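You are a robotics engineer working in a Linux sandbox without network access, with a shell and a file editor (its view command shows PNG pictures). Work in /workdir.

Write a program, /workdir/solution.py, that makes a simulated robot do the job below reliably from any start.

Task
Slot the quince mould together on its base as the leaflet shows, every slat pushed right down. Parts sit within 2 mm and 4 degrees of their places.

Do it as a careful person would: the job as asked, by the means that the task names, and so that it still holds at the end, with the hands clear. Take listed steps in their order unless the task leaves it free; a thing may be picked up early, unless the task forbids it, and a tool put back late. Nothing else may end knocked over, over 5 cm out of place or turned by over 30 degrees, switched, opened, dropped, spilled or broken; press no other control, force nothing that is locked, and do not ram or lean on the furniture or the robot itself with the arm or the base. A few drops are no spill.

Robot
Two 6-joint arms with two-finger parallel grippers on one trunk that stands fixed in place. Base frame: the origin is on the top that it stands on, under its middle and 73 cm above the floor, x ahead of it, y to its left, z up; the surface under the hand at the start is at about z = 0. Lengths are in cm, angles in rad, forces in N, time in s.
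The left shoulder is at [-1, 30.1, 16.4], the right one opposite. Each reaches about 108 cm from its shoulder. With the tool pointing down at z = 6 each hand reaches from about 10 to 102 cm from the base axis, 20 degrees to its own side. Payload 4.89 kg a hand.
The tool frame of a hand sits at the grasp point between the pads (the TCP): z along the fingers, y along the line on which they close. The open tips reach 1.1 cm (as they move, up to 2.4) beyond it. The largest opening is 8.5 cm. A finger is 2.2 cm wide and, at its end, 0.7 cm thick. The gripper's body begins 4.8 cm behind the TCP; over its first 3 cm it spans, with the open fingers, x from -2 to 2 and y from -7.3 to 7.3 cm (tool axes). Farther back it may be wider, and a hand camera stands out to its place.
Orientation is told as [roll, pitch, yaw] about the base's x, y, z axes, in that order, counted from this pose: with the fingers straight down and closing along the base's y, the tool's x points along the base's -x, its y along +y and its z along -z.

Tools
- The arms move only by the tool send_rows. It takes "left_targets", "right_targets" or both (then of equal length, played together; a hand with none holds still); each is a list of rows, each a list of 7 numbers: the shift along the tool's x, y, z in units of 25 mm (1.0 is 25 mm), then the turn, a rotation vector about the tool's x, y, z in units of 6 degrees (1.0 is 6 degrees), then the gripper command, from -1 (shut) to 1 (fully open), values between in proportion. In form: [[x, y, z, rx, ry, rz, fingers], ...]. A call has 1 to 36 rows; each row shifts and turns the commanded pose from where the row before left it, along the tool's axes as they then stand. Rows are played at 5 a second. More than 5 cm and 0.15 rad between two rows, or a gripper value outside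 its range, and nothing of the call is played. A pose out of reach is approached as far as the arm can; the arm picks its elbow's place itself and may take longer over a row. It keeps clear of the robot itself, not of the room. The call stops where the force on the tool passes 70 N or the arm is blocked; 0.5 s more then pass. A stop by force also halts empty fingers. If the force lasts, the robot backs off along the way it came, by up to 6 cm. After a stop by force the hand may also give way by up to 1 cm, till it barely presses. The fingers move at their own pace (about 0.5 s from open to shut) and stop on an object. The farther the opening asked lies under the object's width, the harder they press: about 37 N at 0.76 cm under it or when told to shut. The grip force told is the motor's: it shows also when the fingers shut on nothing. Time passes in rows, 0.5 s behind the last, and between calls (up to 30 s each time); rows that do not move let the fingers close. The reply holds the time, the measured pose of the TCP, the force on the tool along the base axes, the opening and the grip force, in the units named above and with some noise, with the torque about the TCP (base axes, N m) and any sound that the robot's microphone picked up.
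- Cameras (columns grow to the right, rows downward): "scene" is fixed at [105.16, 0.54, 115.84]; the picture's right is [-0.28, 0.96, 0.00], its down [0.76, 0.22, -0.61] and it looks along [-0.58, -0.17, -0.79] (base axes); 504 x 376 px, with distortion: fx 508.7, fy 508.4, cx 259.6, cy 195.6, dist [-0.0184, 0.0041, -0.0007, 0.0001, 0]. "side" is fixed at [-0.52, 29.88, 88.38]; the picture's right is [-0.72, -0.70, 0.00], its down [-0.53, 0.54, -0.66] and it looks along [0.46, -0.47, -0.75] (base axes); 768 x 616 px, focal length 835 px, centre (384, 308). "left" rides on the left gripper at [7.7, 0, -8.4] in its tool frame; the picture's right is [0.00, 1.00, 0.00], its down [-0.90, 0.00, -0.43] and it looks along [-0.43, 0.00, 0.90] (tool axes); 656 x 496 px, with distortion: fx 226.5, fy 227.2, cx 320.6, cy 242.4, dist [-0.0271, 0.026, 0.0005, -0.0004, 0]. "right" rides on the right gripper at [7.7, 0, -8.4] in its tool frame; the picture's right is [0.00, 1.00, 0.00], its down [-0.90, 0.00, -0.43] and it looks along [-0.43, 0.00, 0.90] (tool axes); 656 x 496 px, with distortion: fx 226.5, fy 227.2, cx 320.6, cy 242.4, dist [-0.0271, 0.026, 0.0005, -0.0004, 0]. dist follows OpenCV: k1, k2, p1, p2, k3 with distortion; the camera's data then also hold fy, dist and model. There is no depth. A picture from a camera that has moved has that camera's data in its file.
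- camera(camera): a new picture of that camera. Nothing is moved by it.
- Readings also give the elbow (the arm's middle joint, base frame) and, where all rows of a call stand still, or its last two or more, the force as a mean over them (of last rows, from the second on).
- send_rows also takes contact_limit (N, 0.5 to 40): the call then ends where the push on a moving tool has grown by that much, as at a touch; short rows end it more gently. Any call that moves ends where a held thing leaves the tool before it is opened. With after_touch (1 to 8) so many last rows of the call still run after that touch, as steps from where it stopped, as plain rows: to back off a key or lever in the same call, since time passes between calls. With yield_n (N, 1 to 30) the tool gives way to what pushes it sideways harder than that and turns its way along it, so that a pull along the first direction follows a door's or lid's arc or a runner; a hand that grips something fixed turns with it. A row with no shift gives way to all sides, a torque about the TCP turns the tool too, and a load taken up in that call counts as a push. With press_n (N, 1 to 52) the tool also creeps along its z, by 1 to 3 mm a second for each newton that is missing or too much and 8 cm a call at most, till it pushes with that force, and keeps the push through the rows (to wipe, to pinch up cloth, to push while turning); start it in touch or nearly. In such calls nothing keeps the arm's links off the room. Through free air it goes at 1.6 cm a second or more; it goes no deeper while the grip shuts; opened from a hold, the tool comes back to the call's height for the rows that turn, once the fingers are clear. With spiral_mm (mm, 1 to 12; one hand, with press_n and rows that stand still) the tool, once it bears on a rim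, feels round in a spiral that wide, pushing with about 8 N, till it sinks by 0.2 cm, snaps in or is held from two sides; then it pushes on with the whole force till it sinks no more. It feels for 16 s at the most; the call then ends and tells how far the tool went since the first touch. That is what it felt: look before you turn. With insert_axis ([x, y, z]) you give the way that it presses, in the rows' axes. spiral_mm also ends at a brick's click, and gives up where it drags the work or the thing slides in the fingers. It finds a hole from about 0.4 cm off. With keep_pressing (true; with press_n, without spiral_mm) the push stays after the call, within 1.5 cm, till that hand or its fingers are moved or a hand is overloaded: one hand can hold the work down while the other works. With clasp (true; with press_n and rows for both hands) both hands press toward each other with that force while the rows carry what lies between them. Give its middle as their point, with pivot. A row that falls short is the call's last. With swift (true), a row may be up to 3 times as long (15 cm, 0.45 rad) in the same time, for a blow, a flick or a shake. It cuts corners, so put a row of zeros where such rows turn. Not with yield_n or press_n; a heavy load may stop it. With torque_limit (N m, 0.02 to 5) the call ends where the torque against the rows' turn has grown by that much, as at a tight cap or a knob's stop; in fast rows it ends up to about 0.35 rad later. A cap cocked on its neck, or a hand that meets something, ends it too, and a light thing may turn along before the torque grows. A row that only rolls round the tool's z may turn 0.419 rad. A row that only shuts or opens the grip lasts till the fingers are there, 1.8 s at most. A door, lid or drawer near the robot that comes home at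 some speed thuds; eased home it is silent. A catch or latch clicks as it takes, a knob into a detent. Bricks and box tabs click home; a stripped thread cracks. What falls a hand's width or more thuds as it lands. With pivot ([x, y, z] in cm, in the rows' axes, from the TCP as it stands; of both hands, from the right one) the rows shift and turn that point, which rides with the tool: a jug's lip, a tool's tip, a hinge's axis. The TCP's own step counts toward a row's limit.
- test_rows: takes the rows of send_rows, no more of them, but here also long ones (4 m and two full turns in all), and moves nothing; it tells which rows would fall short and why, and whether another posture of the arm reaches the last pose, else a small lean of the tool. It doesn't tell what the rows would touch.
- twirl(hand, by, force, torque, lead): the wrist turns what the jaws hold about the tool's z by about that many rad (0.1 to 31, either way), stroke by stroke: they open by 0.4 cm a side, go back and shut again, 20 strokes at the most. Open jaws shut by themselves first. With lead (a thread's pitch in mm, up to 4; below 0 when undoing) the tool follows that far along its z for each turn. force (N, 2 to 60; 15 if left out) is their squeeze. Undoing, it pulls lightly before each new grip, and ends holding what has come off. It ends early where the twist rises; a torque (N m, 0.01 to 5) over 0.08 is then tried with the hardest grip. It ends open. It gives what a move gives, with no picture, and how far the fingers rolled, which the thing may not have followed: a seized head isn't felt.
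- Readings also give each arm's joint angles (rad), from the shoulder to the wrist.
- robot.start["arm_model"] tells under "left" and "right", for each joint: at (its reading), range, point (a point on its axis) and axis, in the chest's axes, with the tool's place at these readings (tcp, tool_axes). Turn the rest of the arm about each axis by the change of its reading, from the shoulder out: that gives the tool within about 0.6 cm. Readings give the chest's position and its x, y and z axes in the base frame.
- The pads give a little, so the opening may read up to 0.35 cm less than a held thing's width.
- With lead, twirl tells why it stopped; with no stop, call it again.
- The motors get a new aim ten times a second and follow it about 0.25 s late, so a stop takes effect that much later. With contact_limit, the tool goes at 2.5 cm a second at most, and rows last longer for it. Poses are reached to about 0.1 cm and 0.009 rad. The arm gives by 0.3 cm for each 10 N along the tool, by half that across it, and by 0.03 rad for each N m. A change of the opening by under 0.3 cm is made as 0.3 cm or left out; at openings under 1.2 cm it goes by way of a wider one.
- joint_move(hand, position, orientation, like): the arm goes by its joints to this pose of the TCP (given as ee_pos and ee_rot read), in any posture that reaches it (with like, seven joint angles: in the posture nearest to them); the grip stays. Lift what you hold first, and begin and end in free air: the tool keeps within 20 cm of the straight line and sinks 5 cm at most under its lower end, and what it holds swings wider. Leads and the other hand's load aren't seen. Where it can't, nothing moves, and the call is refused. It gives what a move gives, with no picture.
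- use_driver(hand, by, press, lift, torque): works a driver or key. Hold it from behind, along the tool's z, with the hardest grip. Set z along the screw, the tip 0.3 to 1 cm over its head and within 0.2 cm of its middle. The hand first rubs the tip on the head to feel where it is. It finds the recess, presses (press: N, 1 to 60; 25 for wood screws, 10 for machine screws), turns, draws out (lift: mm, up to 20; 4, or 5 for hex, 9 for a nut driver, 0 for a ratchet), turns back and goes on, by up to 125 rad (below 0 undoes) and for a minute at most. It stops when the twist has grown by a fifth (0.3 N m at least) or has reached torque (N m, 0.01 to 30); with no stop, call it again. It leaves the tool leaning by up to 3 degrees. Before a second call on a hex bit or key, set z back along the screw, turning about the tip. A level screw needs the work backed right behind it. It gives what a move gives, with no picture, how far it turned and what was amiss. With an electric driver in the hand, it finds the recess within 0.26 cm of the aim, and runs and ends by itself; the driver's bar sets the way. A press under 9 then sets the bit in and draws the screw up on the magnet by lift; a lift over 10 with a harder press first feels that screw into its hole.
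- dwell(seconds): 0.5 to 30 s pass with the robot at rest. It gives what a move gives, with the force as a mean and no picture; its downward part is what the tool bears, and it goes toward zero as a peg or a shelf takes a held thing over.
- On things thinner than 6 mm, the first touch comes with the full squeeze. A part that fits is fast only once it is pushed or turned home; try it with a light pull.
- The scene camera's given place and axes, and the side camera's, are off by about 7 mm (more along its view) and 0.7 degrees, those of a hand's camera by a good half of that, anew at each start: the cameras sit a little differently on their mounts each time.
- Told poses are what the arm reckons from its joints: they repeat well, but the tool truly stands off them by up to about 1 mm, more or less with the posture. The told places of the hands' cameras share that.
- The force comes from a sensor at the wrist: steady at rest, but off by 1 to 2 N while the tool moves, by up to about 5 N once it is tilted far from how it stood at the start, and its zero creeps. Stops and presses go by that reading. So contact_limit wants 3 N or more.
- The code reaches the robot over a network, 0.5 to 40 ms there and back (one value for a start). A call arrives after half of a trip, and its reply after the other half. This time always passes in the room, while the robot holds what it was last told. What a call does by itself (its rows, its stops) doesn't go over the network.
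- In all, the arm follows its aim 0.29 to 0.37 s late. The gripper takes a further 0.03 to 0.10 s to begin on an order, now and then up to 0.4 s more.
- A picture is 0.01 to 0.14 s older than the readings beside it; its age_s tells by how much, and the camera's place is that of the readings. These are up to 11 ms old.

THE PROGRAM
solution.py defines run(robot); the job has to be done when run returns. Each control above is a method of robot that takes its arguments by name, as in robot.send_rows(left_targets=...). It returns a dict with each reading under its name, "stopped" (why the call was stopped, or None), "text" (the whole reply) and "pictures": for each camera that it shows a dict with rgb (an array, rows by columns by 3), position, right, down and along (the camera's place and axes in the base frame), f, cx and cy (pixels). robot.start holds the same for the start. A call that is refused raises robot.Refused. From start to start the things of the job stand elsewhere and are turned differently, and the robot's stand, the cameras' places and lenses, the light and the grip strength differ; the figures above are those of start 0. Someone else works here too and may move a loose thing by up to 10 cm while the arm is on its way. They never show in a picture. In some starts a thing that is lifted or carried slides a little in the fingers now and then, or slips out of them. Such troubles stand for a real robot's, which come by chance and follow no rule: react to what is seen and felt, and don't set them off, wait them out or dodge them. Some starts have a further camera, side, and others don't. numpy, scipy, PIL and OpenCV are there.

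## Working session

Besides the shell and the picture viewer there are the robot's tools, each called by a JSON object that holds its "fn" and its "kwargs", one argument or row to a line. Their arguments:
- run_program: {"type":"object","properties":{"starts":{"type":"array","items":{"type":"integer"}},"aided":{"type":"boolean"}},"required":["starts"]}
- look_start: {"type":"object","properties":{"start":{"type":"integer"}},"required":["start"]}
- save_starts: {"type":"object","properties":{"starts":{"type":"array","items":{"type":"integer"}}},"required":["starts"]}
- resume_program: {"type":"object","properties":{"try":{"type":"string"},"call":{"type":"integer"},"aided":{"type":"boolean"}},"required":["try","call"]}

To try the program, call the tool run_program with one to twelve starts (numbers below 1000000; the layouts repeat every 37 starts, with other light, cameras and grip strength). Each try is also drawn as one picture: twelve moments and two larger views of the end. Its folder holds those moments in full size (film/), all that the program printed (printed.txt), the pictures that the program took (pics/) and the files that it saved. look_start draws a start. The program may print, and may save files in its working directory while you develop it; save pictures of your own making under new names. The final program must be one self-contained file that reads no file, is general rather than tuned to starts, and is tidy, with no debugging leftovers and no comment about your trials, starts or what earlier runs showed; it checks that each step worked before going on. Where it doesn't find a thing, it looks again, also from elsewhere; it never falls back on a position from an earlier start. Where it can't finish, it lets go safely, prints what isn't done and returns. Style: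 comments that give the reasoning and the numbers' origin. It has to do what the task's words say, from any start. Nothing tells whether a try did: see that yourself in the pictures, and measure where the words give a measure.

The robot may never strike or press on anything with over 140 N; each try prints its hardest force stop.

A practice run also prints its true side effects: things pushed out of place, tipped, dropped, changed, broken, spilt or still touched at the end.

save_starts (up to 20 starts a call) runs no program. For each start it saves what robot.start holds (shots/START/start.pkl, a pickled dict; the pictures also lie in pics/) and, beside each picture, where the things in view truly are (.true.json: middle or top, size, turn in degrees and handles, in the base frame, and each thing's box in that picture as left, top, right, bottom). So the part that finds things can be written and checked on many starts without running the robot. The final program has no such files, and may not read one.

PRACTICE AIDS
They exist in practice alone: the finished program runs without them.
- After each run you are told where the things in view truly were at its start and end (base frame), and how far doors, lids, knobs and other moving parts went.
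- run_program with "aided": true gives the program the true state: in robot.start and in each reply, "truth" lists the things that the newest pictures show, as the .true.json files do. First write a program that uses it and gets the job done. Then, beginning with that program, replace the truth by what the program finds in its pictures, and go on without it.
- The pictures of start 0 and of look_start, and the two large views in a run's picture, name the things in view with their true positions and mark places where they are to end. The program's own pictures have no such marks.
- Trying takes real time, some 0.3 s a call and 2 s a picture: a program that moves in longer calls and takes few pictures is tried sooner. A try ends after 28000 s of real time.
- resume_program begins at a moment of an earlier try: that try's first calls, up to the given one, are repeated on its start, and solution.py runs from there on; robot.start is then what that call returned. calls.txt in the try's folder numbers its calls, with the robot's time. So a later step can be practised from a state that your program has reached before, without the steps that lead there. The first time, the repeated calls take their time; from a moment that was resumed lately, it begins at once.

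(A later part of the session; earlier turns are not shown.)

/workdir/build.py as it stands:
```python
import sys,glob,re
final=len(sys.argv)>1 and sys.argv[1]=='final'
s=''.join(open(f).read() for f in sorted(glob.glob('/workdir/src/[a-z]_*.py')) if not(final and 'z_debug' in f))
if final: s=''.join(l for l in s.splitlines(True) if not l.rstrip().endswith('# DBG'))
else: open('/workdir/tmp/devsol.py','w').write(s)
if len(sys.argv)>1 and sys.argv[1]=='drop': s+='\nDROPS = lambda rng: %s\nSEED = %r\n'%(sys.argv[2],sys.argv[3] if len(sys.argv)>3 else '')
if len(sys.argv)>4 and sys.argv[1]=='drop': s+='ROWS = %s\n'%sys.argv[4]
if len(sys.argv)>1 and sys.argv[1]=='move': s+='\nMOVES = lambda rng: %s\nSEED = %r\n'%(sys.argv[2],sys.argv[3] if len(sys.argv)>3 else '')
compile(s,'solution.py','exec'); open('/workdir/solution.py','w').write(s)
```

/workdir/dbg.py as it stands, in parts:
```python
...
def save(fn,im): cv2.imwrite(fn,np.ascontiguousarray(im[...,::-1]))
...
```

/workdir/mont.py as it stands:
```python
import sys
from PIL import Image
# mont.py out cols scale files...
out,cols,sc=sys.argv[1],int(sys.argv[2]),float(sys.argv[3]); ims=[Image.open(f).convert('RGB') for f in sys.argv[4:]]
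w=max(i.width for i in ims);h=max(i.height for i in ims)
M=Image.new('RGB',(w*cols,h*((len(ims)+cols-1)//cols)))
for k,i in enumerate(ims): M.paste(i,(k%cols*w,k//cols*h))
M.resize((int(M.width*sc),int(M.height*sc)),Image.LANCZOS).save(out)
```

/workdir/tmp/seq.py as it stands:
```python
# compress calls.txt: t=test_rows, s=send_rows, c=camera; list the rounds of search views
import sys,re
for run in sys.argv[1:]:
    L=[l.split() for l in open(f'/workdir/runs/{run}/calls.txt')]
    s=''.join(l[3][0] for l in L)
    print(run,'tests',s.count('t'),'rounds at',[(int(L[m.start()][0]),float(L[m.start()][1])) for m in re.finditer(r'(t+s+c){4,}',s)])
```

View /workdir/runs/053_start116/film.png

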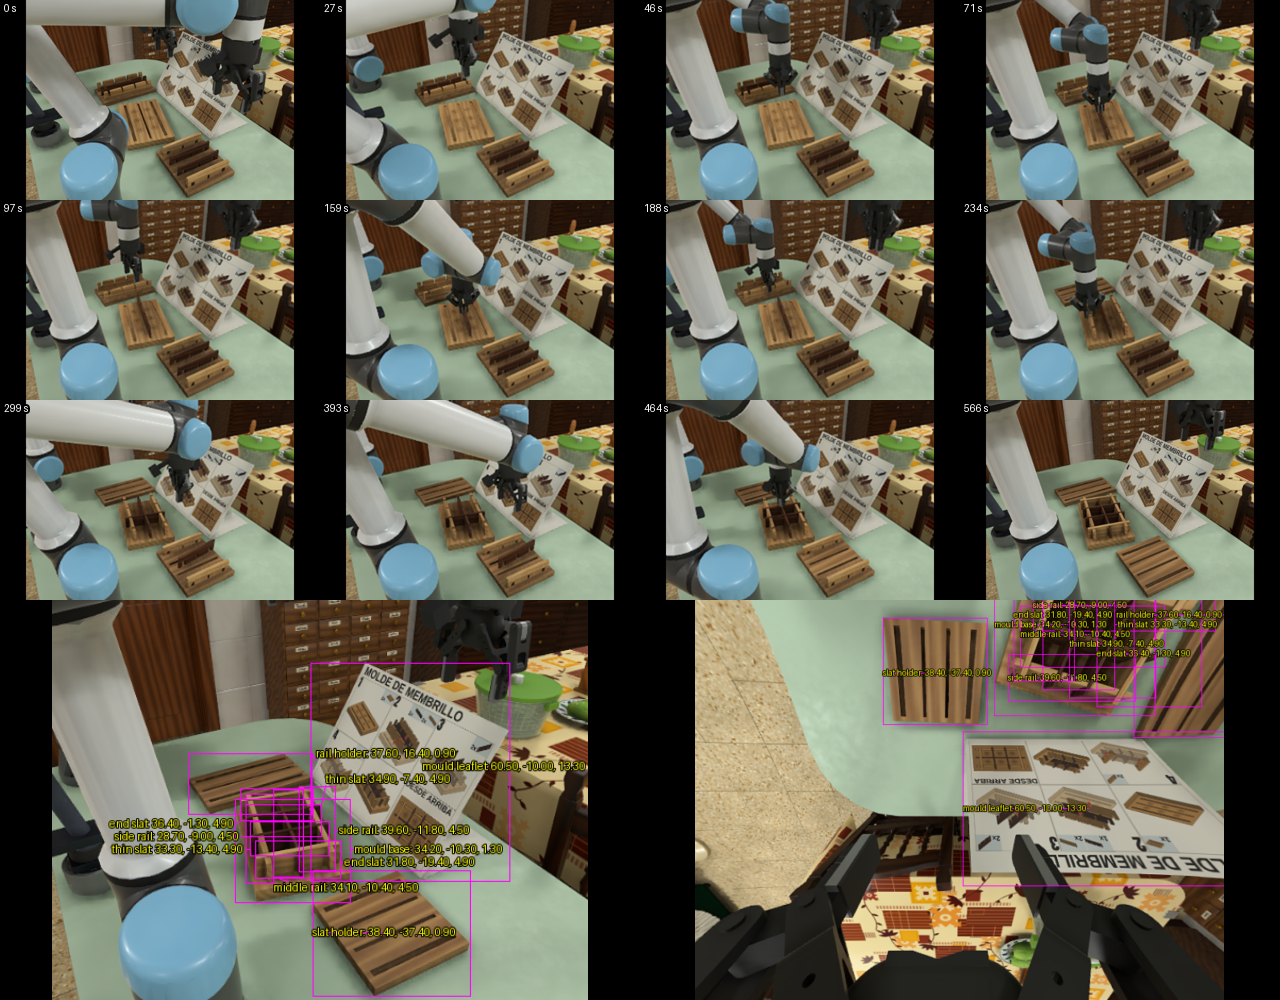

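```bash
cd /workdir; python3 tmp/seq.py $(ls runs | grep ^053); cat tmp/mont.py; ls runs/053_start116/pics | tr '\n' ' '; echo; for r in 109 111 113 116 119; do echo $r; awk '{printf "%s", substr($4,1,1)}' runs/053_start$r/calls.txt; echo; done; awk '{printf "%s", substr($4,1,1)}' runs/053_start110/calls.txt
```

```text
053_start109 tests 40 rounds at [(212, 299.5), (250, 376.3), (287, 441.3)]
053_start110 tests 24 rounds at [(198, 285.9)]
053_start111 tests 38 rounds at [(190, 275.1), (215, 328.8), (252, 393.3)]
053_start112 tests 24 rounds at [(208, 311.1)]
053_start113 tests 25 rounds at [(240, 330.4)]
053_start114 tests 24 rounds at [(218, 325.6)]
053_start115 tests 24 rounds at [(210, 307.5)]
053_start116 tests 53 rounds at [(54, 79.0), (195, 299.4), (220, 354.8), (245, 405.7), (328, 540.6)]
053_start117 tests 24 rounds at [(201, 296.9)]
053_start118 tests 24 rounds at [(209, 304.3)]
053_start119 tests 36 rounds at [(158, 234.8), (201, 319.2), (241, 395.6)]
053_start121 tests 27 rounds at [(201, 300.6)]
import sys
from PIL import Image, ImageDraw
run,out,cols,W=sys.argv[1],sys.argv[2],int(sys.argv[3]),int(sys.argv[4]); names=sys.argv[5:]
H=W*496//656
im=Image.new('RGB',(W*cols,H*((len(names)+cols-1)//cols)))
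for i,n in enumerate(names):
    p=Image.open(f'/workdir/runs/{run}/pics/{n}.png').resize((W,H),Image.LANCZOS)
    ImageDraw.Draw(p).text((4,4),n,fill=(255,255,0))
    im.paste(p,((i%cols)*W,(i//cols)*H))
im.save(out)
000_left.json 000_left.png 000_right.json 000_right.png 000_scene.json 000_scene.png 000_side.json 000_side.png 006_right.json 006_right.png 009_right.json 009_right.png 011_right.json 011_right.png 014_right.json 014_right.png 016_right.json 016_right.png 020_right.json 020_right.png 025_left.json 025_left.png 027_left.json 027_left.png 030_left.json 030_left.png 032_left.json 032_left.png 035_left.json 035_left.png 038_left.json 038_left.png 042_left.json 042_left.png 046_left.json 046_left.png 048_left.json 048_left.png 053_left.json 053_left.png 055_left.json 055_left.png 059_left.json 059_left.png 061_left.json 061_left.png 068_left.json 068_left.png 072_left.json 072_left.png 075_left.json 075_left.png 079_left.json 079_left.png 082_left.json 082_left.png 086_left.json 086_left.png 091_right.json 091_right.png 098_right.json 098_right.png 102_right.json 102_right.png 104_right.json 104_right.png 106_right.json 106_right.png 108_right.json 108_right.png 110_right.json 110_right.png 123_right.json 123_right.png 128_left.json 128_left.png 131_left.json 131_left.png 134_left.json 134_left.png 138_left.json 138_left.png 140_left.json 140_left.png 142_left.json 142_left.png 144_left.json 144_left.png 157_left.json 157_left.png 160_left.json 160_left.png 163_left.json 163_left.png 166_left.json 166_left.png 170_left.json 170_left.png 172_left.json 172_left.png 184_left.json 184_left.png 189_right.json 189_right.png 192_right.json 192_right.png 194_right.json 194_right.png 199_right.json 199_right.png 201_right.json 201_right.png 203_right.json 203_right.png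 207_right.json 207_right.png 214_right.json 214_right.png 217_right.json 217_right.png 219_right.json 219_right.png 227_right.json 227_right.png 230_right.json 230_right.png 233_right.json 233_right.png 236_right.json 236_right.png 239_right.json 239_right.png 243_right.json 243_right.png 247_right.json 247_right.png 254_right.json 254_right.png 258_right.json 258_right.png 261_right.json 261_right.png 264_right.json 264_right.png 267_right.json 267_right.png 270_right.json 270_right.png 274_right.json 274_right.png 281_left.json 281_left.png 285_left.json 285_left.png 288_left.json 288_left.png 291_left.json 291_left.png 294_left.json 294_left.png 297_left.json 297_left.png 302_right.json 302_right.png 305_right.json 305_right.png 307_right.json 307_right.png 309_right.json 309_right.png 313_right.json 313_right.png 320_right.json 320_right.png 323_right.json 323_right.png 325_right.json 325_right.png 329_right.json 329_right.png 331_right.json 331_right.png 335_right.json 335_right.png 342_right.json 342_right.png 345_right.json 345_right.png 347_right.json 347_right.png 351_right.json 351_right.png 355_right.json 355_right.png 357_right.json 357_right.png 359_right.json 359_right.png 363_right.json 363_right.png 369_right.json 369_right.png 373_right.json 373_right.png 376_right.json 376_right.png 379_right.json 379_right.png 382_right.json 382_right.png 385_right.json 385_right.png 
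109
sstscscscscsctscstscscscscsctsctscsscscstscscsscscscscsscscscscscscssssssssssctscsscscstscscscssssssssssctscsscscstscscsssssssssscstscsscscstscsscscscssscssstscsscscstscscssscssstscsscscstscscssscssstscsscscstsstsctsctsctsctsctsctscsssststscscsssssstsctsctsctsctsctscstscsscscscssscsssstsctsctsctsctsctscs
111
sstscscscscsctscstscscscscsctsctscsscscstscscssssssssssctscsscscstscscscssssssssssctscsscscstscscsssssssssscstscsscscstscscssscssstscsscscstscsscscscssscssstscsscscstscscssscssstscsscscstsstsctsctsctsctsctsctscsssstsctsctsctsctsctscstscsscscscssscsssstsctsctsctsctsctscs
113
sstscscscscsctscstscscscscsctsctscsscscstscscscscscscscscscsssssssstscsscscscscscscssssssssssctscsscscstscscscssssssssssctscsscscstscscsssssssssscstscsscscstscscssscssstscsscscstscsscscscssscssstscsscscstscscscssscssstscsscscstscscssscsssstsctsctsctsctsctscs
116
sstscscscscsctscstscscscscsctsctscsscscstscscsscscssstsctsctsctsctsctscstscssstscsscscscscscsssssssssscstscsscscstscscscscssssssssssctscsscscstscscsssssssssscstscsscscstscscscssscssstscsscscstsstsctsctsctsctsctsctscsssstsctsctsctsctsctsctscsssstsctsctsctsctsctscstscsscscscssscssstscsscscstscscssscssstscsscscstscsscscscssscssstsctsctsctsctsctscs
119
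sstscscscscsctscstscscscscsctsctscsscscstscscscssssssssssssctscsscscstscscscssssssssssctscsscscstscscsssssssssscstscsscscstscscssscssstscsscscstscscssscssssstsctsctsctsctsctscstscsscscstscscscssscsssstsctsctsctsctsctsctscsscscstscscssscsssstsctsctsctsctsctscs
sstscscscscsctscstscscscscsctsctscsscscstscscssssssssssctscsscscstscscscssssssssssctscsscscstscscscsssssssssscstscsscscstscscssscssstscsscscstscscssscssstscsscscstscscscssscssstscsscscstscscssscssstsctsctsctsctsctscs
```

```bash
cd /workdir; for r in 109 111 113 119; do echo $r $(ls runs/053_start$r/pics | grep png | sed 's/.png//' | tr '\n' ' '); done; python3 tmp/mont.py 053_start116 tmp/a.png 4 400 046_left 048_left 053_left 055_left 059_left 061_left 068_left 072_left 075_left 086_left 091_right 098_right 102_right 104_right 110_right 123_right;  python3 tmp/mont.py 053_start116 tmp/b.png 4 400 217_right 219_right 227_right 230_right 233_right 236_right 239_right 243_right 247_right 254_right 258_right 261_right 274_right 281_left 285_left 302_right
```

```text
109 000_left 000_right 000_scene 000_side 006_right 009_right 011_right 013_right 016_right 019_right 024_left 027_left 029_left 032_left 034_left 038_left 041_left 045_left 047_left 052_left 054_left 058_left 060_left 062_left 065_left 069_left 071_left 073_left 076_left 078_left 080_left 094_left 097_left 101_left 103_left 108_left 110_left 112_left 125_left 129_left 132_left 134_left 139_left 141_left 154_left 159_right 162_right 164_right 169_right 172_right 174_right 176_right 181_right 188_right 191_right 193_right 198_right 200_right 205_right 212_right 215_right 217_right 221_right 223_right 228_right 235_right 238_right 240_right 247_right 251_right 254_right 257_right 260_right 263_right 267_right 277_right 279_left 289_right 292_right 295_right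 298_right 301_right 305_right 309_left 312_left 314_left 317_left 321_left 329_right 332_right 335_right 338_right 341_right 344_right
111 000_left 000_right 000_scene 000_side 006_right 009_right 011_right 014_right 016_right 020_right 025_left 027_left 030_left 032_left 035_left 038_left 042_left 046_left 048_left 053_left 055_left 068_left 072_left 075_left 078_left 083_left 085_left 087_left 101_left 104_left 108_left 110_left 115_left 117_left 130_left 135_right 138_right 140_right 145_right 147_right 152_right 159_right 162_right 164_right 169_right 172_right 175_right 177_right 181_right 188_right 192_right 194_right 198_right 200_right 205_right 212_right 215_right 217_right 225_right 228_right 231_right 234_right 238_right 241_right 245_right 253_left 256_left 259_left 262_left 265_left 268_left 273_right 276_right 278_right 280_right 285_right 292_left 296_left 299_left 302_left 305_left 308_left
113 000_left 000_right 000_scene 000_side 006_right 009_right 011_right 013_right 016_right 019_right 024_left 027_left 029_left 032_left 034_left 038_left 041_left 045_left 047_left 052_left 054_left 056_left 058_left 061_left 063_left 065_left 067_left 070_left 083_left 087_left 089_left 091_left 094_left 096_left 098_left 111_left 115_left 118_left 120_left 125_left 127_left 130_left 142_left 146_left 149_left 151_left 156_left 158_left 170_left 175_right 178_right 180_right 185_right 187_right 192_right 199_right 202_right 204_right 209_right 212_right 214_right 216_right 221_right 228_right 231_right 233_right 237_right 239_right 241_right 246_right 253_right 256_right 258_right 262_right 264_right 269_right 277_left 280_left 283_left 286_left 290_left 293_left
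119 000_left 000_right 000_scene 000_side 006_right 009_right 011_right 014_right 016_right 020_right 025_left 028_left 030_left 032_left 035_left 038_left 042_left 046_left 048_left 053_left 055_left 057_left 073_left 076_left 080_left 083_left 087_left 090_left 092_left 105_left 109_left 112_left 114_left 119_left 121_left 134_left 139_right 142_right 145_right 149_right 151_right 156_right 163_right 166_right 169_right 173_right 175_right 180_right 189_left 193_left 196_left 199_left 202_left 205_left 210_right 213_right 215_right 219_right 222_right 224_right 228_right 236_right 239_right 242_right 245_right 249_right 252_right 256_right 259_right 261_right 265_right 267_right 272_right 280_left 283_left 286_left 289_left 292_left 295_left
```

View /workdir/tmp/a.png

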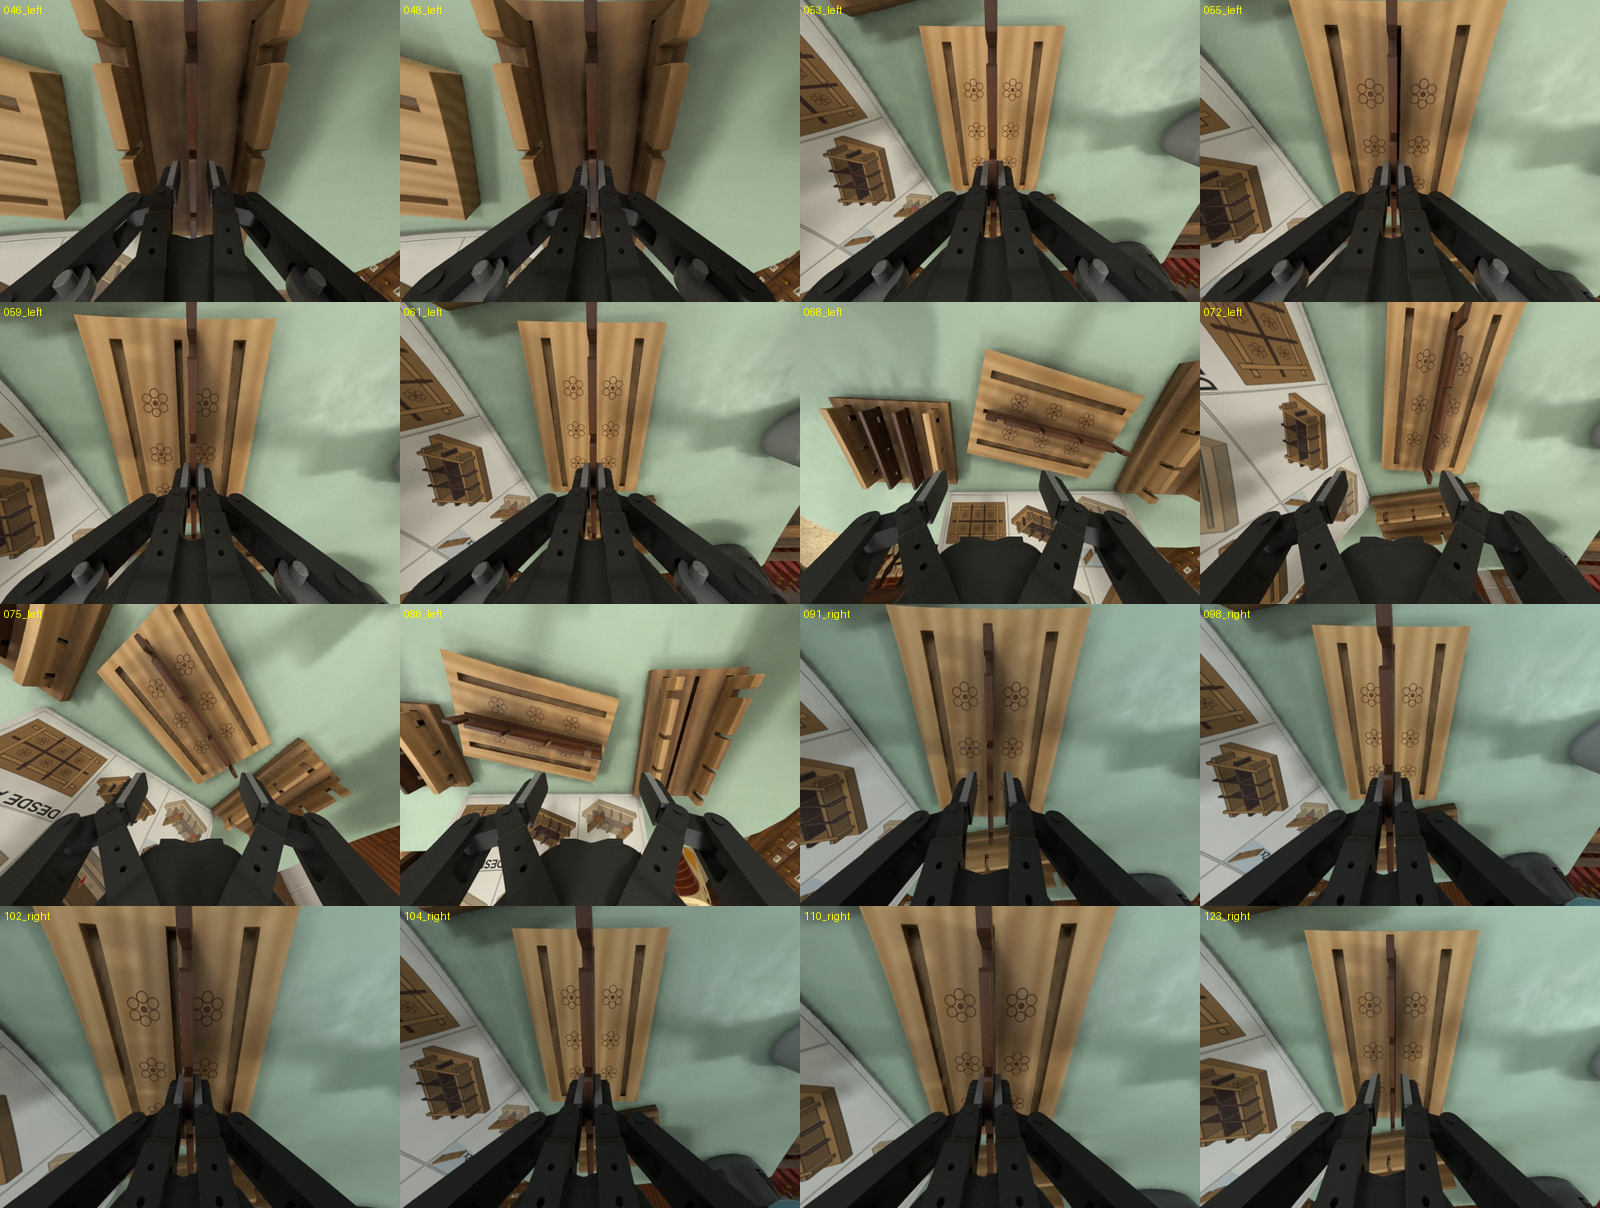

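View /workdir/tmp/b.png

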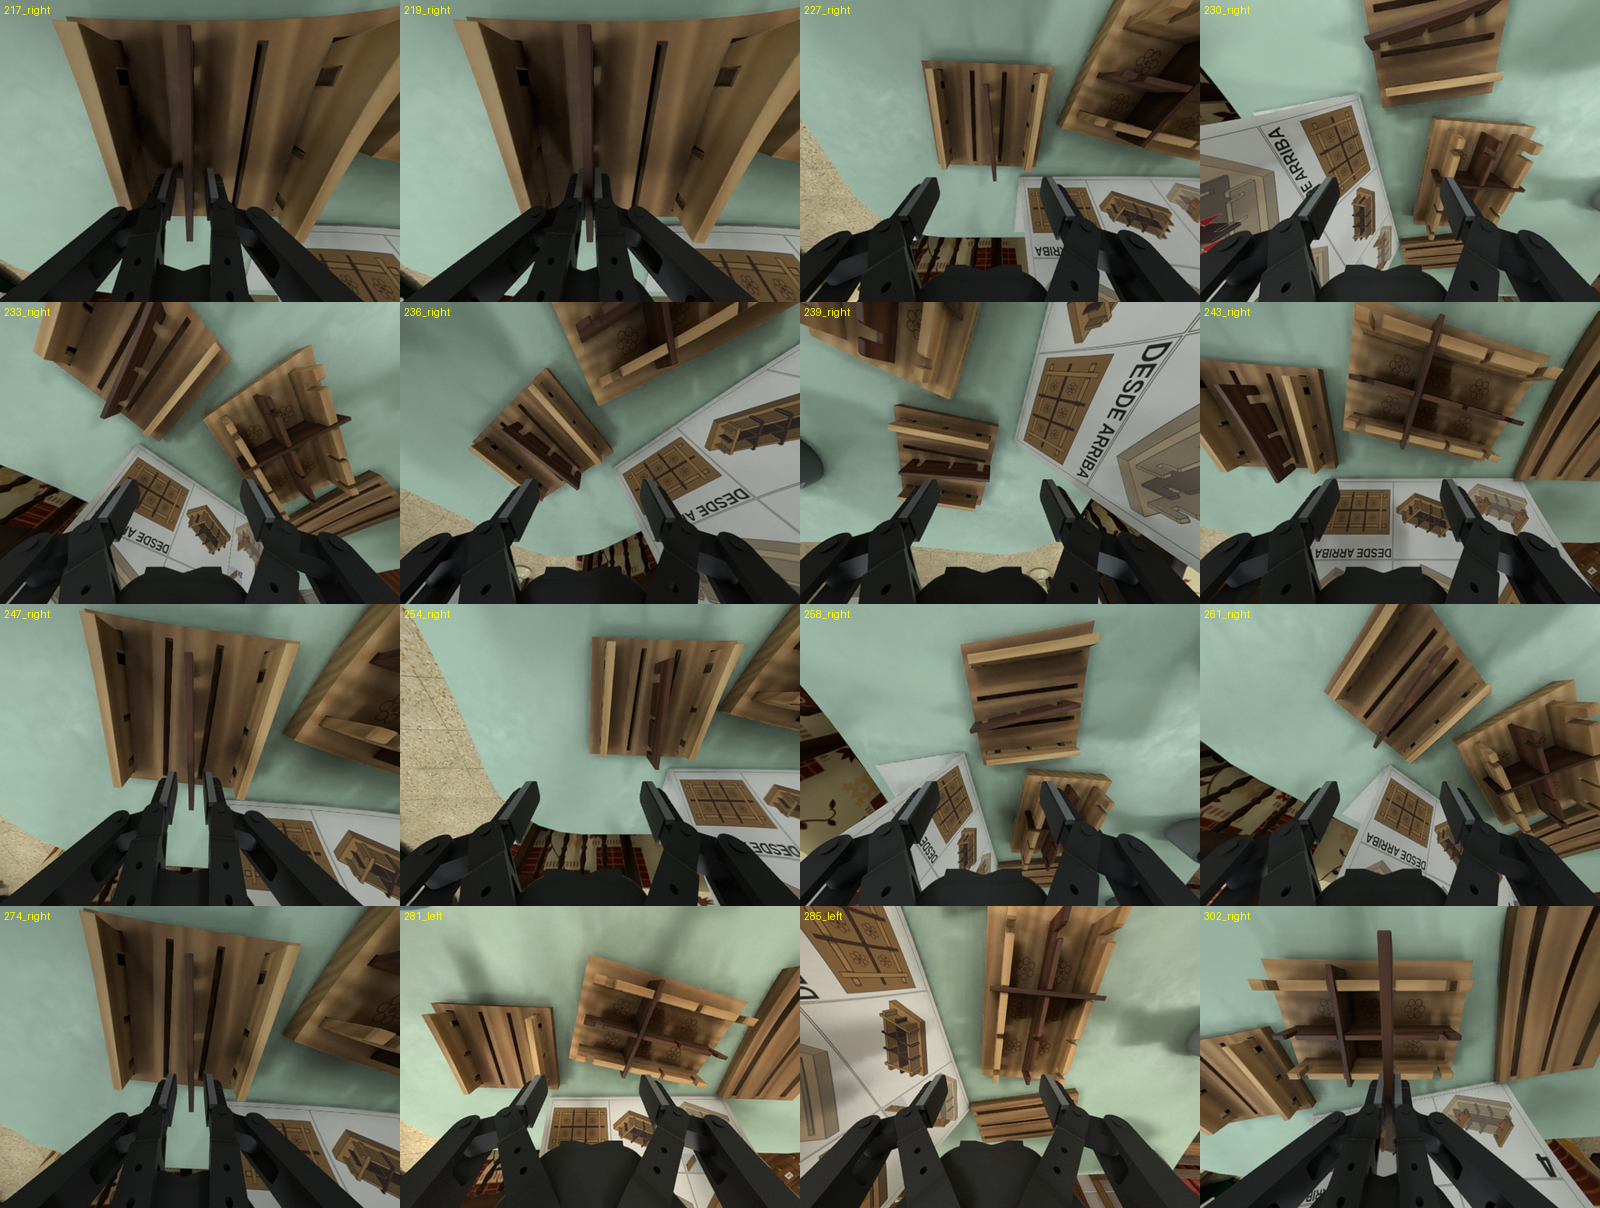

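```bash
cd /workdir; python3 - <<'E'
from PIL import Image, ImageDraw
rows=[('109','238_right 240_right 247_right 251_right 267_right 277_right'),('109','279_left 289_right 292_right 309_left 312_left 321_left'),('111','215_right 217_right 225_right 228_right 245_right 273_right'),('113','056_left 070_left 083_left 087_left 098_left 111_left'),('119','175_right 180_right 189_left 193_left 196_left 205_left'),('119','224_right 228_right 236_right 239_right 252_right 256_right')]
W=320;H=W*496//656
im=Image.new('RGB',(W*6,H*len(rows)))
for j,(r,ns) in enumerate(rows):
    for i,n in enumerate(ns.split()):
        p=Image.open(f'runs/053_start{r}/pics/{n}.png').resize((W,H),Image.LANCZOS)
        ImageDraw.Draw(p).text((4,4),r+' '+n,fill=(255,255,0)); im.paste(p,(i*W,j*H))
im.save('tmp/a.png')
E
```

```text
(no output)
```

View /workdir/tmp/a.png

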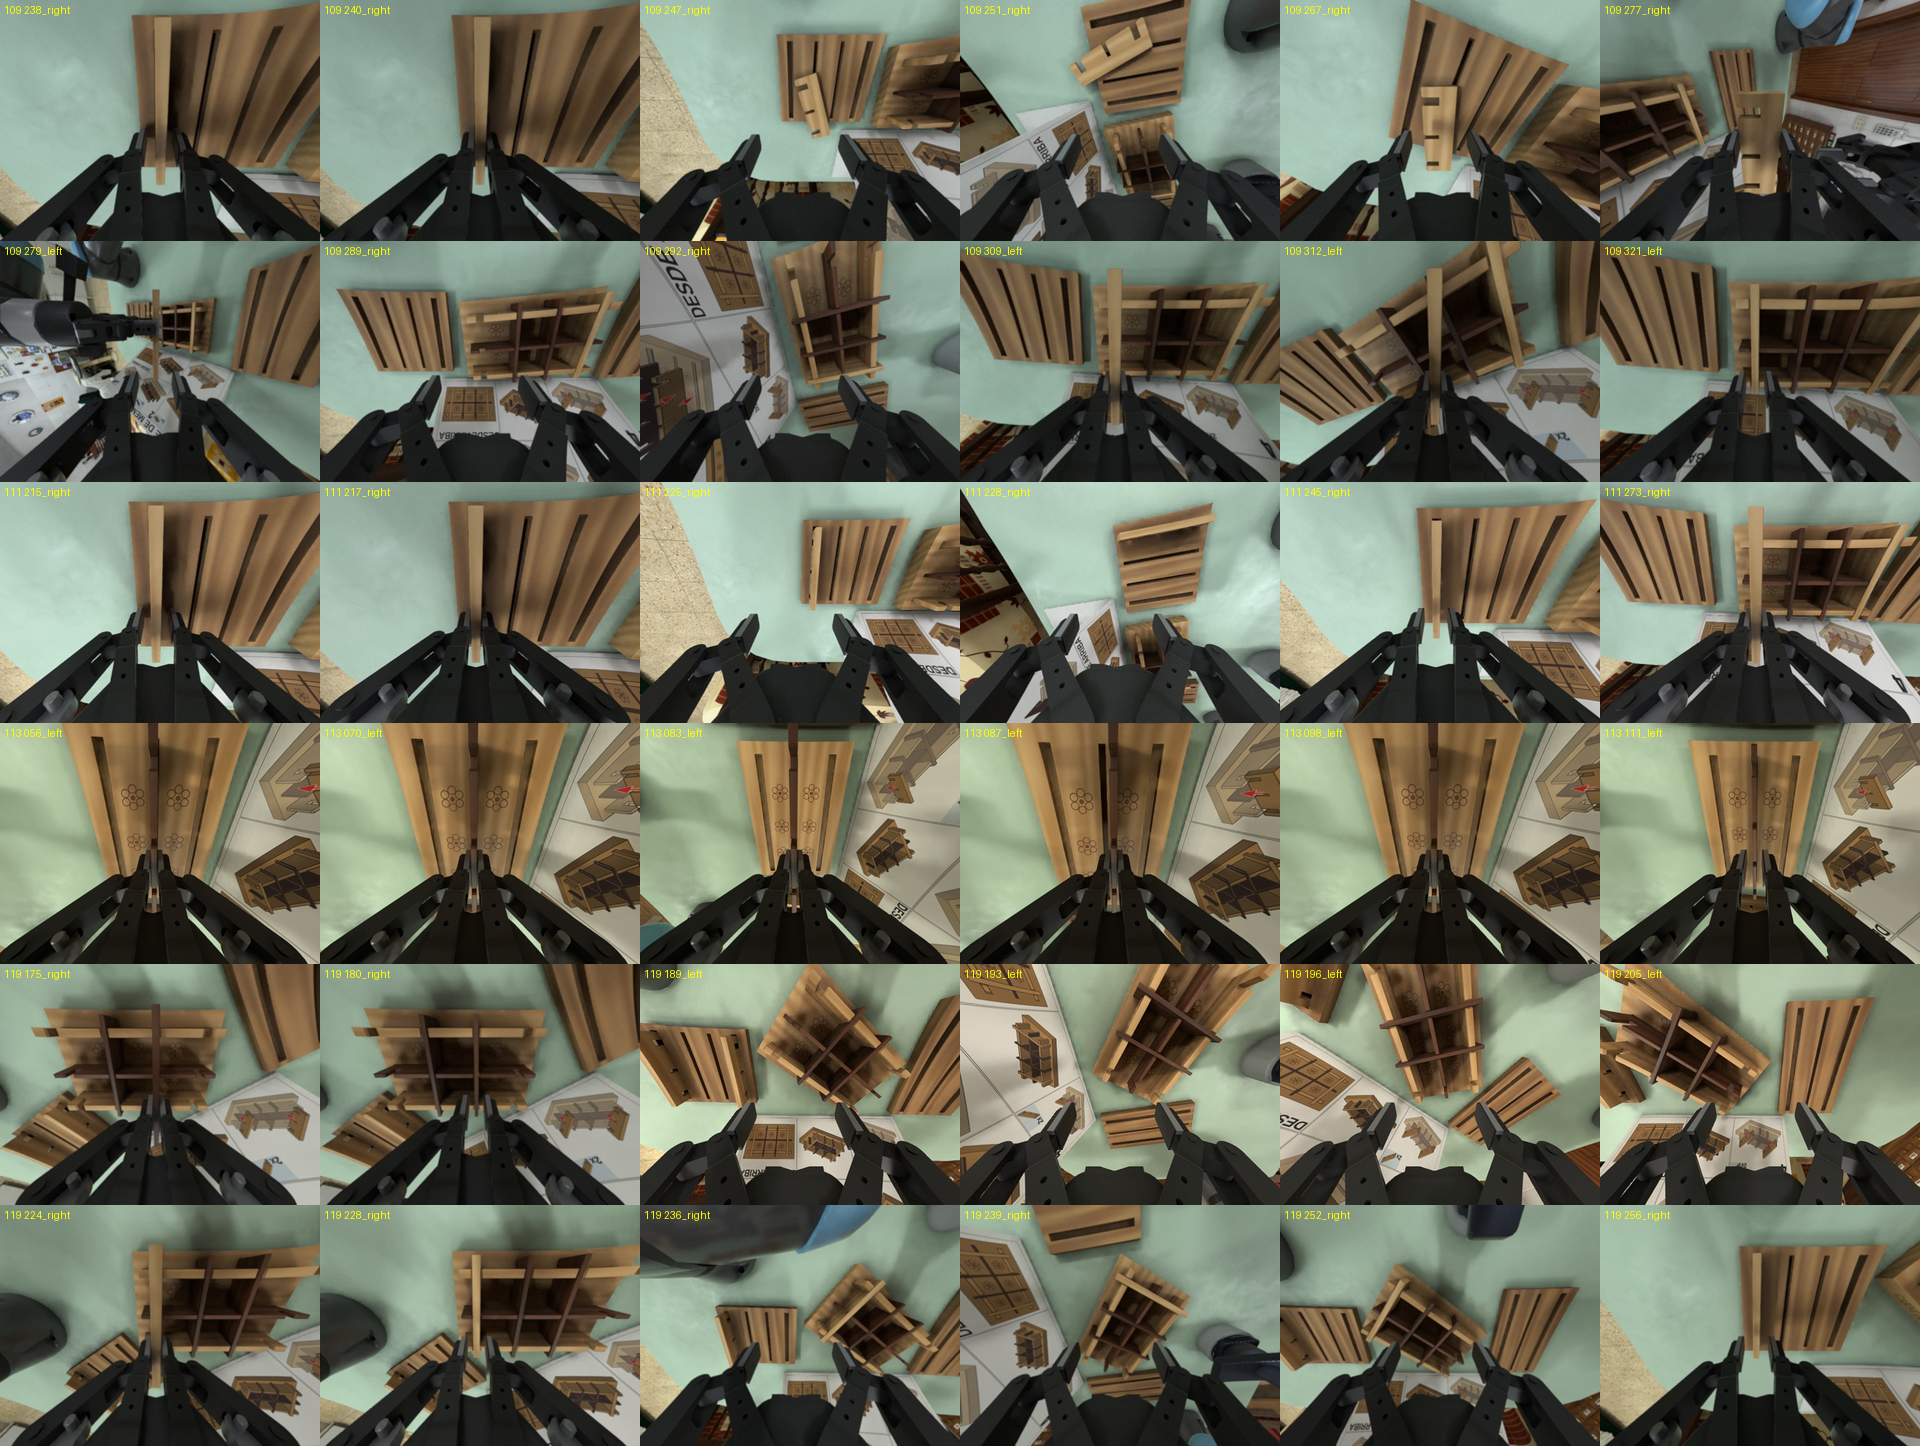

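```bash
cd /workdir; python3 build.py; md5sum solution.py
```

```text
7d8696cf61fd3ac110faa22493e73372  solution.py
```

{"fn": "run_program", "kwargs": {
  "starts": [119]
}}

```text
start 119: the program ran to its end; ended at 347 s after 235 calls; force stops 0; side effects: none; picture: runs/054_start119/film.png
truly, at the start (base frame, cm): mould base middle [24.2, -9.1, 1.3], turned -127.0 degrees; side rail middle [27.3, 21.1, 3.4], turned 1.0 degrees; middle rail middle [27.3, 16.3, 3.4], turned 1.0 degrees; side rail middle [27.4, 11.5, 3.4], turned 1.0 degrees; end slat middle [27.6, -29.1, 3.1], turned -2.0 degrees; thin slat middle [27.5, -33.9, 3.1], turned -2.0 degrees; thin slat middle [27.3, -38.7, 3.1], turned -2.0 degrees; end slat middle [27.2, -43.5, 3.1], turned -2.0 degrees; mould leaflet middle [51.4, -9.9, 13.3], turned -91.0 degrees; rail holder middle [27.3, 16.3, 0.9], turned -89.0 degrees
truly, at the end (base frame, cm): mould base middle [24.2, -9.2, 1.3], turned -127.0 degrees; side rail middle [19.7, -5.8, 4.5], turned 53.0 degrees; middle rail middle [24.2, -9.2, 4.5], turned 53.0 degrees; side rail middle [28.6, -12.6, 4.5], turned 53.0 degrees; end slat middle [18.5, -16.6, 4.9], turned -37.0 degrees; thin slat middle [22.3, -11.7, 4.9], turned -37.0 degrees; thin slat middle [26.0, -6.8, 4.9], turned -37.0 degrees; end slat middle [29.8, -1.8, 4.9], turned -37.0 degrees; mould leaflet middle [51.4, -9.9, 13.3], turned -91.0 degrees; slat holder middle [27.4, -36.3, 0.9], turned -92.0 degrees
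```

```bash
cd /workdir; cp tmp/final_v8.py solution.py; d=$(ls -d runs/*_start119 | tail -1); echo $d; grep -n "pushed\|SETBACK\|FOUND\|  down\|NOTE\|STOP\|calib" $d/log.txt | cut -c1-200; echo; cat runs/04[6-9]*/log.txt runs/05[0-2]*/log.txt | grep pushed | awk '{print $2,$3}' | sort -k1,1n -k2,2g | uniq -c
```

```text
runs/054_start119
48:calib right [ 0.102 -0.147 -1.188  0.001 -0.004 -0.    -0.62  -0.213 -0.002 -0.001] 2.9695687398978197
56:calib left [ 0.209 -0.074  0.165 -0.005 -0.005 -0.     0.061  0.143  0.    -0.001] 2.737976546672826
80:  down 0.06
112:  down 0.06
133:  down 0.04
152:  down -0.05
154:  pushed 12 -0.15 [-0.7  0.5  0.2]
170:  down -0.02
172:  pushed 12 -0.14 [-0.1 -0.2  1.2]
185:  down -0.04
187:  pushed 12 -0.14 [-0.1  0.8  1. ]
200:  down 0.03
202:  pushed 12 -0.13 [ 0.1 -0.1  1. ]

      2 12 0.02
      4 12 0.03
      3 12 0.04
      5 12 0.05
      8 12 0.06
     12 12 0.07
      8 12 0.08
     17 12 0.09
      8 12 0.1
      7 12 0.11
      8 12 0.12
      7 12 0.13
      5 12 0.14
      3 12 0.15
      3 12 0.16
      1 12 0.17
      1 12 1.95
      1 30 1.95
```

```bash
cd /workdir; for d in runs/*/; do f=$d/log.txt; [ -f $f ] || f=$d/printed.txt; v=$(grep "pushed 12" $f 2>/dev/null | awk '{printf "%s ", $3}'); [ -n "$v" ] && echo "$(basename $d) $v | $(grep 'calib right' $f | head -1 | cut -c12-40)"; done | tail -120; cat runs/054_start119/pics/000_right.json; sed -n 140,160p runs/054_start119/log.txt | cut -c1-200
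```

```text
023_start9 0.07 0.05 0.09 0.05  |  [-0.067  0.229 -0.71   0.001
024_start38 0.09 0.06 0.08 0.07  |  [ 0.095 -0.094  0.601 -0.001
024_start39 0.09 0.09 0.1 0.09  |  [ 0.084 -0.141  0.952 -0.002
024_start40 0.09 0.1 0.07 0.08  |  [-0.064  0.201 -0.539 -0.008
024_start41 0.03 0.04 0.05 0.05  |  [-0.061 -0.073  0.227  0.002
024_start42 0.1 0.07 0.1 0.06  |  [ 0.015  0.31  -0.195  0.006
024_start43 0.09 0.08 0.08 0.08  |  [-0.174  0.187  0.419 -0.004
024_start44 0.08 0.11 0.09 0.12  |  [ 0.289 -0.157 -0.566  0.002
024_start45 0.05 0.05 0.09 0.08  |  [-0.194  0.01   0.668 -0.001
024_start46 0.12 0.0 0.12 0.12  |  [ 0.255  0.17   0.388  0.001
024_start47 0.12 0.12 0.13 0.12  |  [-0.29   0.288 -0.439 -0.009
024_start48 0.09 0.12 0.13 0.12  |  [ 0.1   -0.349  0.204 -0.007
025_start37 0.1 0.09 0.11 0.11  |  [ 0.051 -0.433 -0.278  0.006
025_start40 0.13 0.07 0.11 0.11  |  [-0.061  0.207 -0.538 -0.008
025_start43 0.09 0.06 0.05 0.08  |  [-0.198  0.19   0.425 -0.003
025_start46 0.12 0.11 0.11 0.14  |  [ 0.264  0.171  0.39   0.001
025_start6 0.1 0.1 0.1 0.1  |  [-0.693  0.405  0.215  0.001
025_start9 0.08 0.08 0.06 0.06  |  [-0.081  0.228 -0.716  0.001
030_start11 0.17 0.17 0.15 0.13  |  [-0.079 -0.19   0.013 -0.005
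030_start12 0.08 0.12 0.1 0.06  |  [-0.118  0.177  0.067 -0.006
030_start14 0.11 0.07 0.11 0.1  |  [ 0.178 -0.167 -0.294  0.001
030_start15 0.07 0.06 0.07 0.07  |  [-0.097 -0.38  -0.065 -0.003
030_start16 0.06 0.09 0.09 0.06  |  [-0.388 -0.347  0.407 -0.003
030_start17 0.12 0.14 0.13 0.04  |  [ 0.065 -0.317  0.239 -0.002
030_start18 0.12 0.13 0.1 0.13  |  [-0.181  0.135 -0.479 -0.01 
030_start19 0.17 0.19 0.16 0.14  |  [ 0.254  0.216 -0.288 -0.003
030_start20 0.12 0.11 0.09 0.09  |  [ 0.177  0.048 -0.189  0.   
031_start13 0.02 0.15 0.17 0.15  |  [-0.297 -0.21   0.447  0.001
031_start14 0.11 0.09 0.1 0.09  |  [ 0.178 -0.158 -0.293  0.001
031_start21 0.12 0.1 0.11 0.11  |  [ 0.177 -0.013 -0.831 -0.   
031_start22 0.12 0.09 0.08 0.09  |  [-0.235 -0.188  0.138 -0.001
031_start23 0.07 0.07 0.06 0.07  |  [ 0.13   0.19  -0.911 -0.004
031_start24 0.05 0.17 0.14 0.14  |  [ 0.409 -0.206 -0.027 -0.004
031_start25 0.05 0.11 0.13 0.12  |  [-0.061 -0.068 -0.856 -0.01 
031_start26 0.04 0.06 0.05 0.11  |  [ 0.029  0.06   0.208 -0.002
032_start49 0.04 0.02 0.04 0.02  |  [ 0.271  0.263  0.036 -0.006
032_start50 0.21 0.17 0.21 0.16  |  [-0.205  0.228  0.534 -0.   
032_start51 0.05 0.06 0.03 0.07  |  [-0.055 -0.196  0.031 -0.004
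032_start52 0.08 0.13 0.1 0.09  |  [-0.387  0.065  0.465 -0.005
032_start53 0.09 0.09 0.07 0.12  |  [-0.538  0.057 -0.925  0.002
032_start54 0.14 0.15 0.14 0.15  |  [ 0.085 -0.135 -0.064 -0.002
032_start55 0.13 0.14 0.09 0.11  |  [-0.002  0.058  1.04  -0.001
032_start56 0.11 0.1 0.1 0.1  |  [ 0.13   0.036 -0.223  0.002
032_start57 0.02 0.02 0.03 0.03  |  [ 0.138  0.218 -0.908 -0.008
032_start58 0.11 0.12 0.1 0.1  |  [ 0.262 -0.051  0.915 -0.005
032_start59 0.12 0.12 0.12 0.15  |  [ 0.101 -0.172 -0.263 -0.003
032_start60 0.14 0.12 0.12 0.14  |  [-0.04   0.019 -0.204  0.002
033_start61 0.07 0.09 0.09 0.06  |  [ 0.372  0.318  0.155 -0.006
033_start62 0.13 0.13 0.15 0.1  |  [-0.302 -0.283  0.9    0.006
033_start63 0.09 0.09 0.1 0.06  |  [ 0.06  -0.141 -0.505  0.002
033_start64 0.13 0.13 0.08 0.13  |  [ 0.19  -0.27  -0.575  0.   
033_start65 0.11 0.11 0.1 0.1  |  [-0.014 -0.169  1.055 -0.011
033_start66 0.07 0.08 0.05 0.08  |  [ 0.012  0.069  0.3   -0.002
033_start67 0.12 0.1 0.11 0.1  |  [-0.248 -0.107  0.351  0.003
033_start68 0.11 0.1 0.11 0.09  |  [ 0.371 -0.176 -0.129  0.003
033_start69 0.1 0.06 0.08 0.07  |  [ 0.142 -0.219 -0.137 -0.01 
033_start70 0.09 0.1 0.13 0.12  |  [-0.163  0.056 -0.641 -0.006
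033_start71 0.05 0.03 0.06 -0.02  |  [-0.013  0.023  0.236 -0.001
033_start72 0.08 0.07 0.08 0.1  |  [-0.435 -0.059 -0.091 -0.005
034_start73 0.09 0.1 0.12 0.12  |  [ 0.275 -0.443  0.125 -0.015
034_start76 -0.06 -0.06 -0.07 -0.05  |  [-0.045 -0.222 -1.081  0.001
034_start78 0.09 0.09 0.09 0.12  |  [ 0.217 -0.489  0.46   0.011
034_start80 0.11 0.12 0.09 0.1  |  [-0.229 -0.001 -0.481 -0.   
034_start81 0.12 0.07 0.1 0.09  |  [-0.316 -0.154 -0.139 -0.007
034_start82 0.07 0.1 0.09 0.06  |  [ 0.063 -0.242 -0.184  0.001
034_start83 0.13 0.13 0.1 0.09  |  [-0.328 -0.13   0.537 -0.001
034_start84 0.09 0.1 0.11 0.09  |  [ 0.011 -0.667 -0.814 -0.011
036_start76 -0.03 -0.05 -0.06 -0.06  |  [-0.043 -0.229 -1.1    0.001
036_start79 0.1 0.1 0.1 0.12  |  [ 0.236 -0.104 -0.765  0.005
038_start73 0.12 0.12 0.13 0.1  |  [ 0.268 -0.431  0.12  -0.015
038_start75 0.04 0.12 0.12 0.12  |  [-0.066  0.225  1.105 -0.002
038_start78 0.09 0.11 0.09 0.11  |  [ 0.206 -0.479  0.461  0.012
038_start80 0.12 0.13 0.0 0.1  |  [-0.235 -0.011 -0.487 -0.   
039_start74 -0.01 0.04 0.05 0.07  |  [ 0.432 -0.465 -0.018 -0.005
039_start77 0.08 0.13 0.14 0.12  |  [ 0.197 -0.013 -0.14  -0.006
039_start81 0.12 0.11 0.09 0.08  |  [-0.319 -0.155 -0.135 -0.007
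039_start82 0.08  |  [ 0.067 -0.245 -0.185  0.001
039_start83 0.13 0.13 0.1 0.11  |  [-0.32  -0.122  0.53  -0.001
040_start73 0.1 0.13 0.09 0.12  |  [ 0.272 -0.443  0.121 -0.015
040_start78 0.1 0.1 0.09 0.09  |  [ 0.224 -0.501  0.461  0.011
041_start74 0.04 0.02 0.05 0.08  |  [ 0.433 -0.462 -0.016 -0.005
041_start76 -0.04 -0.07 -0.04 -0.01  |  [-0.052 -0.245 -1.108  0.001
041_start79 0.14 0.09 0.11 0.1  |  [ 0.255 -0.102 -0.754  0.005
041_start81 0.07 0.08 0.07 0.07  |  [-0.293 -0.156 -0.149 -0.007
045_start101 0.14 0.14 0.13 0.11  |  [ 0.29  -0.118 -0.274  0.004
045_start103 0.16 0.01 0.17 0.03  |  [-0.315  0.149  0.119 -0.012
045_start105 0.1 0.1 0.11 0.07  |  [ 0.408  0.142  0.389 -0.001
045_start108 0.07 0.06 0.08  |  [ 0.149  0.032 -0.422 -0.002
045_start97 0.08 0.12 0.12 0.1  |  [-0.333 -0.448  0.443 -0.003
045_start99 0.11 0.05 0.07 0.08  |  [-0.112 -0.552 -0.553  0.002
046_start103 0.14 0.16 0.16 0.14  |  [-0.329  0.16   0.124 -0.012
046_start105 0.04 0.09 0.09 0.05  |  [ 0.417  0.153  0.391 -0.   
046_start108 0.08 0.09 0.07 0.07  |  [ 0.139  0.024 -0.421 -0.002
046_start82 0.07 0.02 0.05  |  [ 0.06  -0.24  -0.184  0.001
046_start84 0.09 0.07 0.04 0.09  |  [ 0.022 -0.672 -0.801 -0.011
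046_start97 0.12 0.09 0.07 0.1  |  [-0.321 -0.442  0.441 -0.003
046_start99 0.13 0.02 0.05 0.09  |  [-0.091 -0.555 -0.55   0.002
048_start105 0.06 0.1 0.11 0.09  |  [ 0.412  0.158  0.396  0.   
048_start77 0.06 0.11 0.09 0.14  |  [ 0.188 -0.03  -0.152 -0.006
048_start84 0.08  |  [ 0.026 -0.678 -0.802 -0.011
048_start90 0.06 0.09  |  [-0.283 -0.025 -0.512 -0.008
048_start92 0.15 0.1 0.11 0.13  |  [ 0.063 -0.011  0.018  0.005
048_start97 0.09 0.09 0.08 0.09  |  [-0.342 -0.449  0.431 -0.003
049_start101 0.16 0.14 0.14 0.17  |  [ 0.287 -0.122 -0.275  0.004
049_start79 0.11 0.04 0.13 0.08  |  [ 0.255 -0.101 -0.757  0.005
049_start86 0.07 0.08 0.03  |  [ 0.341  0.272 -0.379 -0.001
049_start90 0.07 0.07 0.06 0.1  |  [-0.282 -0.029 -0.511 -0.008
049_start92 0.12 0.12 0.12  |  [ 0.073 -0.011  0.019  0.005
050_start108 0.07 0.06 0.03  |  [ 0.138  0.022 -0.424 -0.002
050_start47 0.15 0.12 0.15  |  [-0.318  0.285 -0.42  -0.009
050_start77 0.09 0.03 0.12 0.08  |  [ 0.191 -0.034 -0.152 -0.006
050_start82 0.07 0.06 0.09 0.07  |  [ 0.064 -0.247 -0.185  0.001
050_start84 0.08 0.09 0.1  |  [ 0.043 -0.681 -0.803 -0.011
050_start99 0.03 0.11 0.1 0.11  |  [-0.088 -0.557 -0.549  0.002
052_start105 0.05 0.1 0.08 0.09  |  [ 0.403  0.167  0.399 -0.   
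052_start47 0.13 0.12 0.13 1.95  |  [-0.298  0.282 -0.428 -0.008
052_start84 0.1  |  [-0.01  -0.679 -0.807 -0.011
052_start86 0.07 0.05 0.06 0.06  |  [ 0.346  0.259 -0.373 -0.001
052_start92 0.13 0.11 0.12 0.13  |  [ 0.074  0.001  0.021  0.004
054_start119 -0.15 -0.14 -0.14 -0.13  |  [ 0.102 -0.147 -1.188  0.001
{"position": [21.43, -76.03, 38.26], "right": [0.0013, 1.0, 0.0017], "down": [0.9025, -0.0019, 0.4306], "along": [0.4306, 0.001, -0.9025], "f": 226.5, "cx": 320.6, "cy": 242.4, "fy": 227.2, "dist": [-0.0271, 0.026, 0.0005, -0.0004, 0], "model": "radial", "age_s": 0.027} grasp 41 (-2.36 0.03 0.39 | 0.0 -0.0 0.0) 0.65 w 0.6
 spot 41 base (24.20 -9.10 2.56 | 0.1 0.1 52.6) 0.95 389
 err [-0.08  -0.11   3.061] [-0.003  0.004 -0.001]
 grasp 42 (-2.37 0.03 0.37 | 0.0 0.0 0.0) 0.71 w 0.6
 spot 42 base (24.20 -9.12 2.59 | 0.1 0.1 52.6) 0.96 381
 err [-0.044 -0.074  0.008] [-0.004  0.005  0.   ]
 grasp 43 (-2.37 0.02 0.36 | 0.0 0.0 -0.0) 0.67 w 0.6
 spot 43 base (24.19 -9.11 2.55 | 0.0 0.1 52.5) 0.95 373
 err [ 0.025 -0.078  0.06 ] [-0.004  0.004 -0.001]
 grasp 44 (-2.37 0.02 0.35 | 0.0 0.0 -0.0) 0.71 w 0.6
 spot 44 base (24.20 -9.10 2.57 | 0.0 0.1 52.6) 0.95 374
 err [ 0.001 -0.031 -0.026] [-0.004  0.004 -0.001]
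  down -0.05
 spot 45 base (24.18 -9.12 2.55 | 0.0 -0.0 52.5) 0.94 187
  pushed 12 -0.15 [-0.7  0.5  0.2]
 spot 46 slat holder (27.41 -36.21 1.73 | 0.4 0.1 -1.8) 0.82 490
 spot 46 slat holder (27.41 -36.21 1.73 | 0.3 0.1 -1.8) 0.82 491
 spot 47 slat holder (27.41 -36.21 1.77 | 0.2 -0.0 -1.8) 0.81 384
 spot 47 slat holder (27.41 -36.21 1.77 | 0.2 -0.0 -1.8) 0.81 383
 part 47 (0.00 -0.01 0.01 | 0.0 0.2 0.0) 0.7 68
 grasp 48 (-2.42 0.01 0.39 | 0.1 0.1 0.1) 0.73 w 0.6
```

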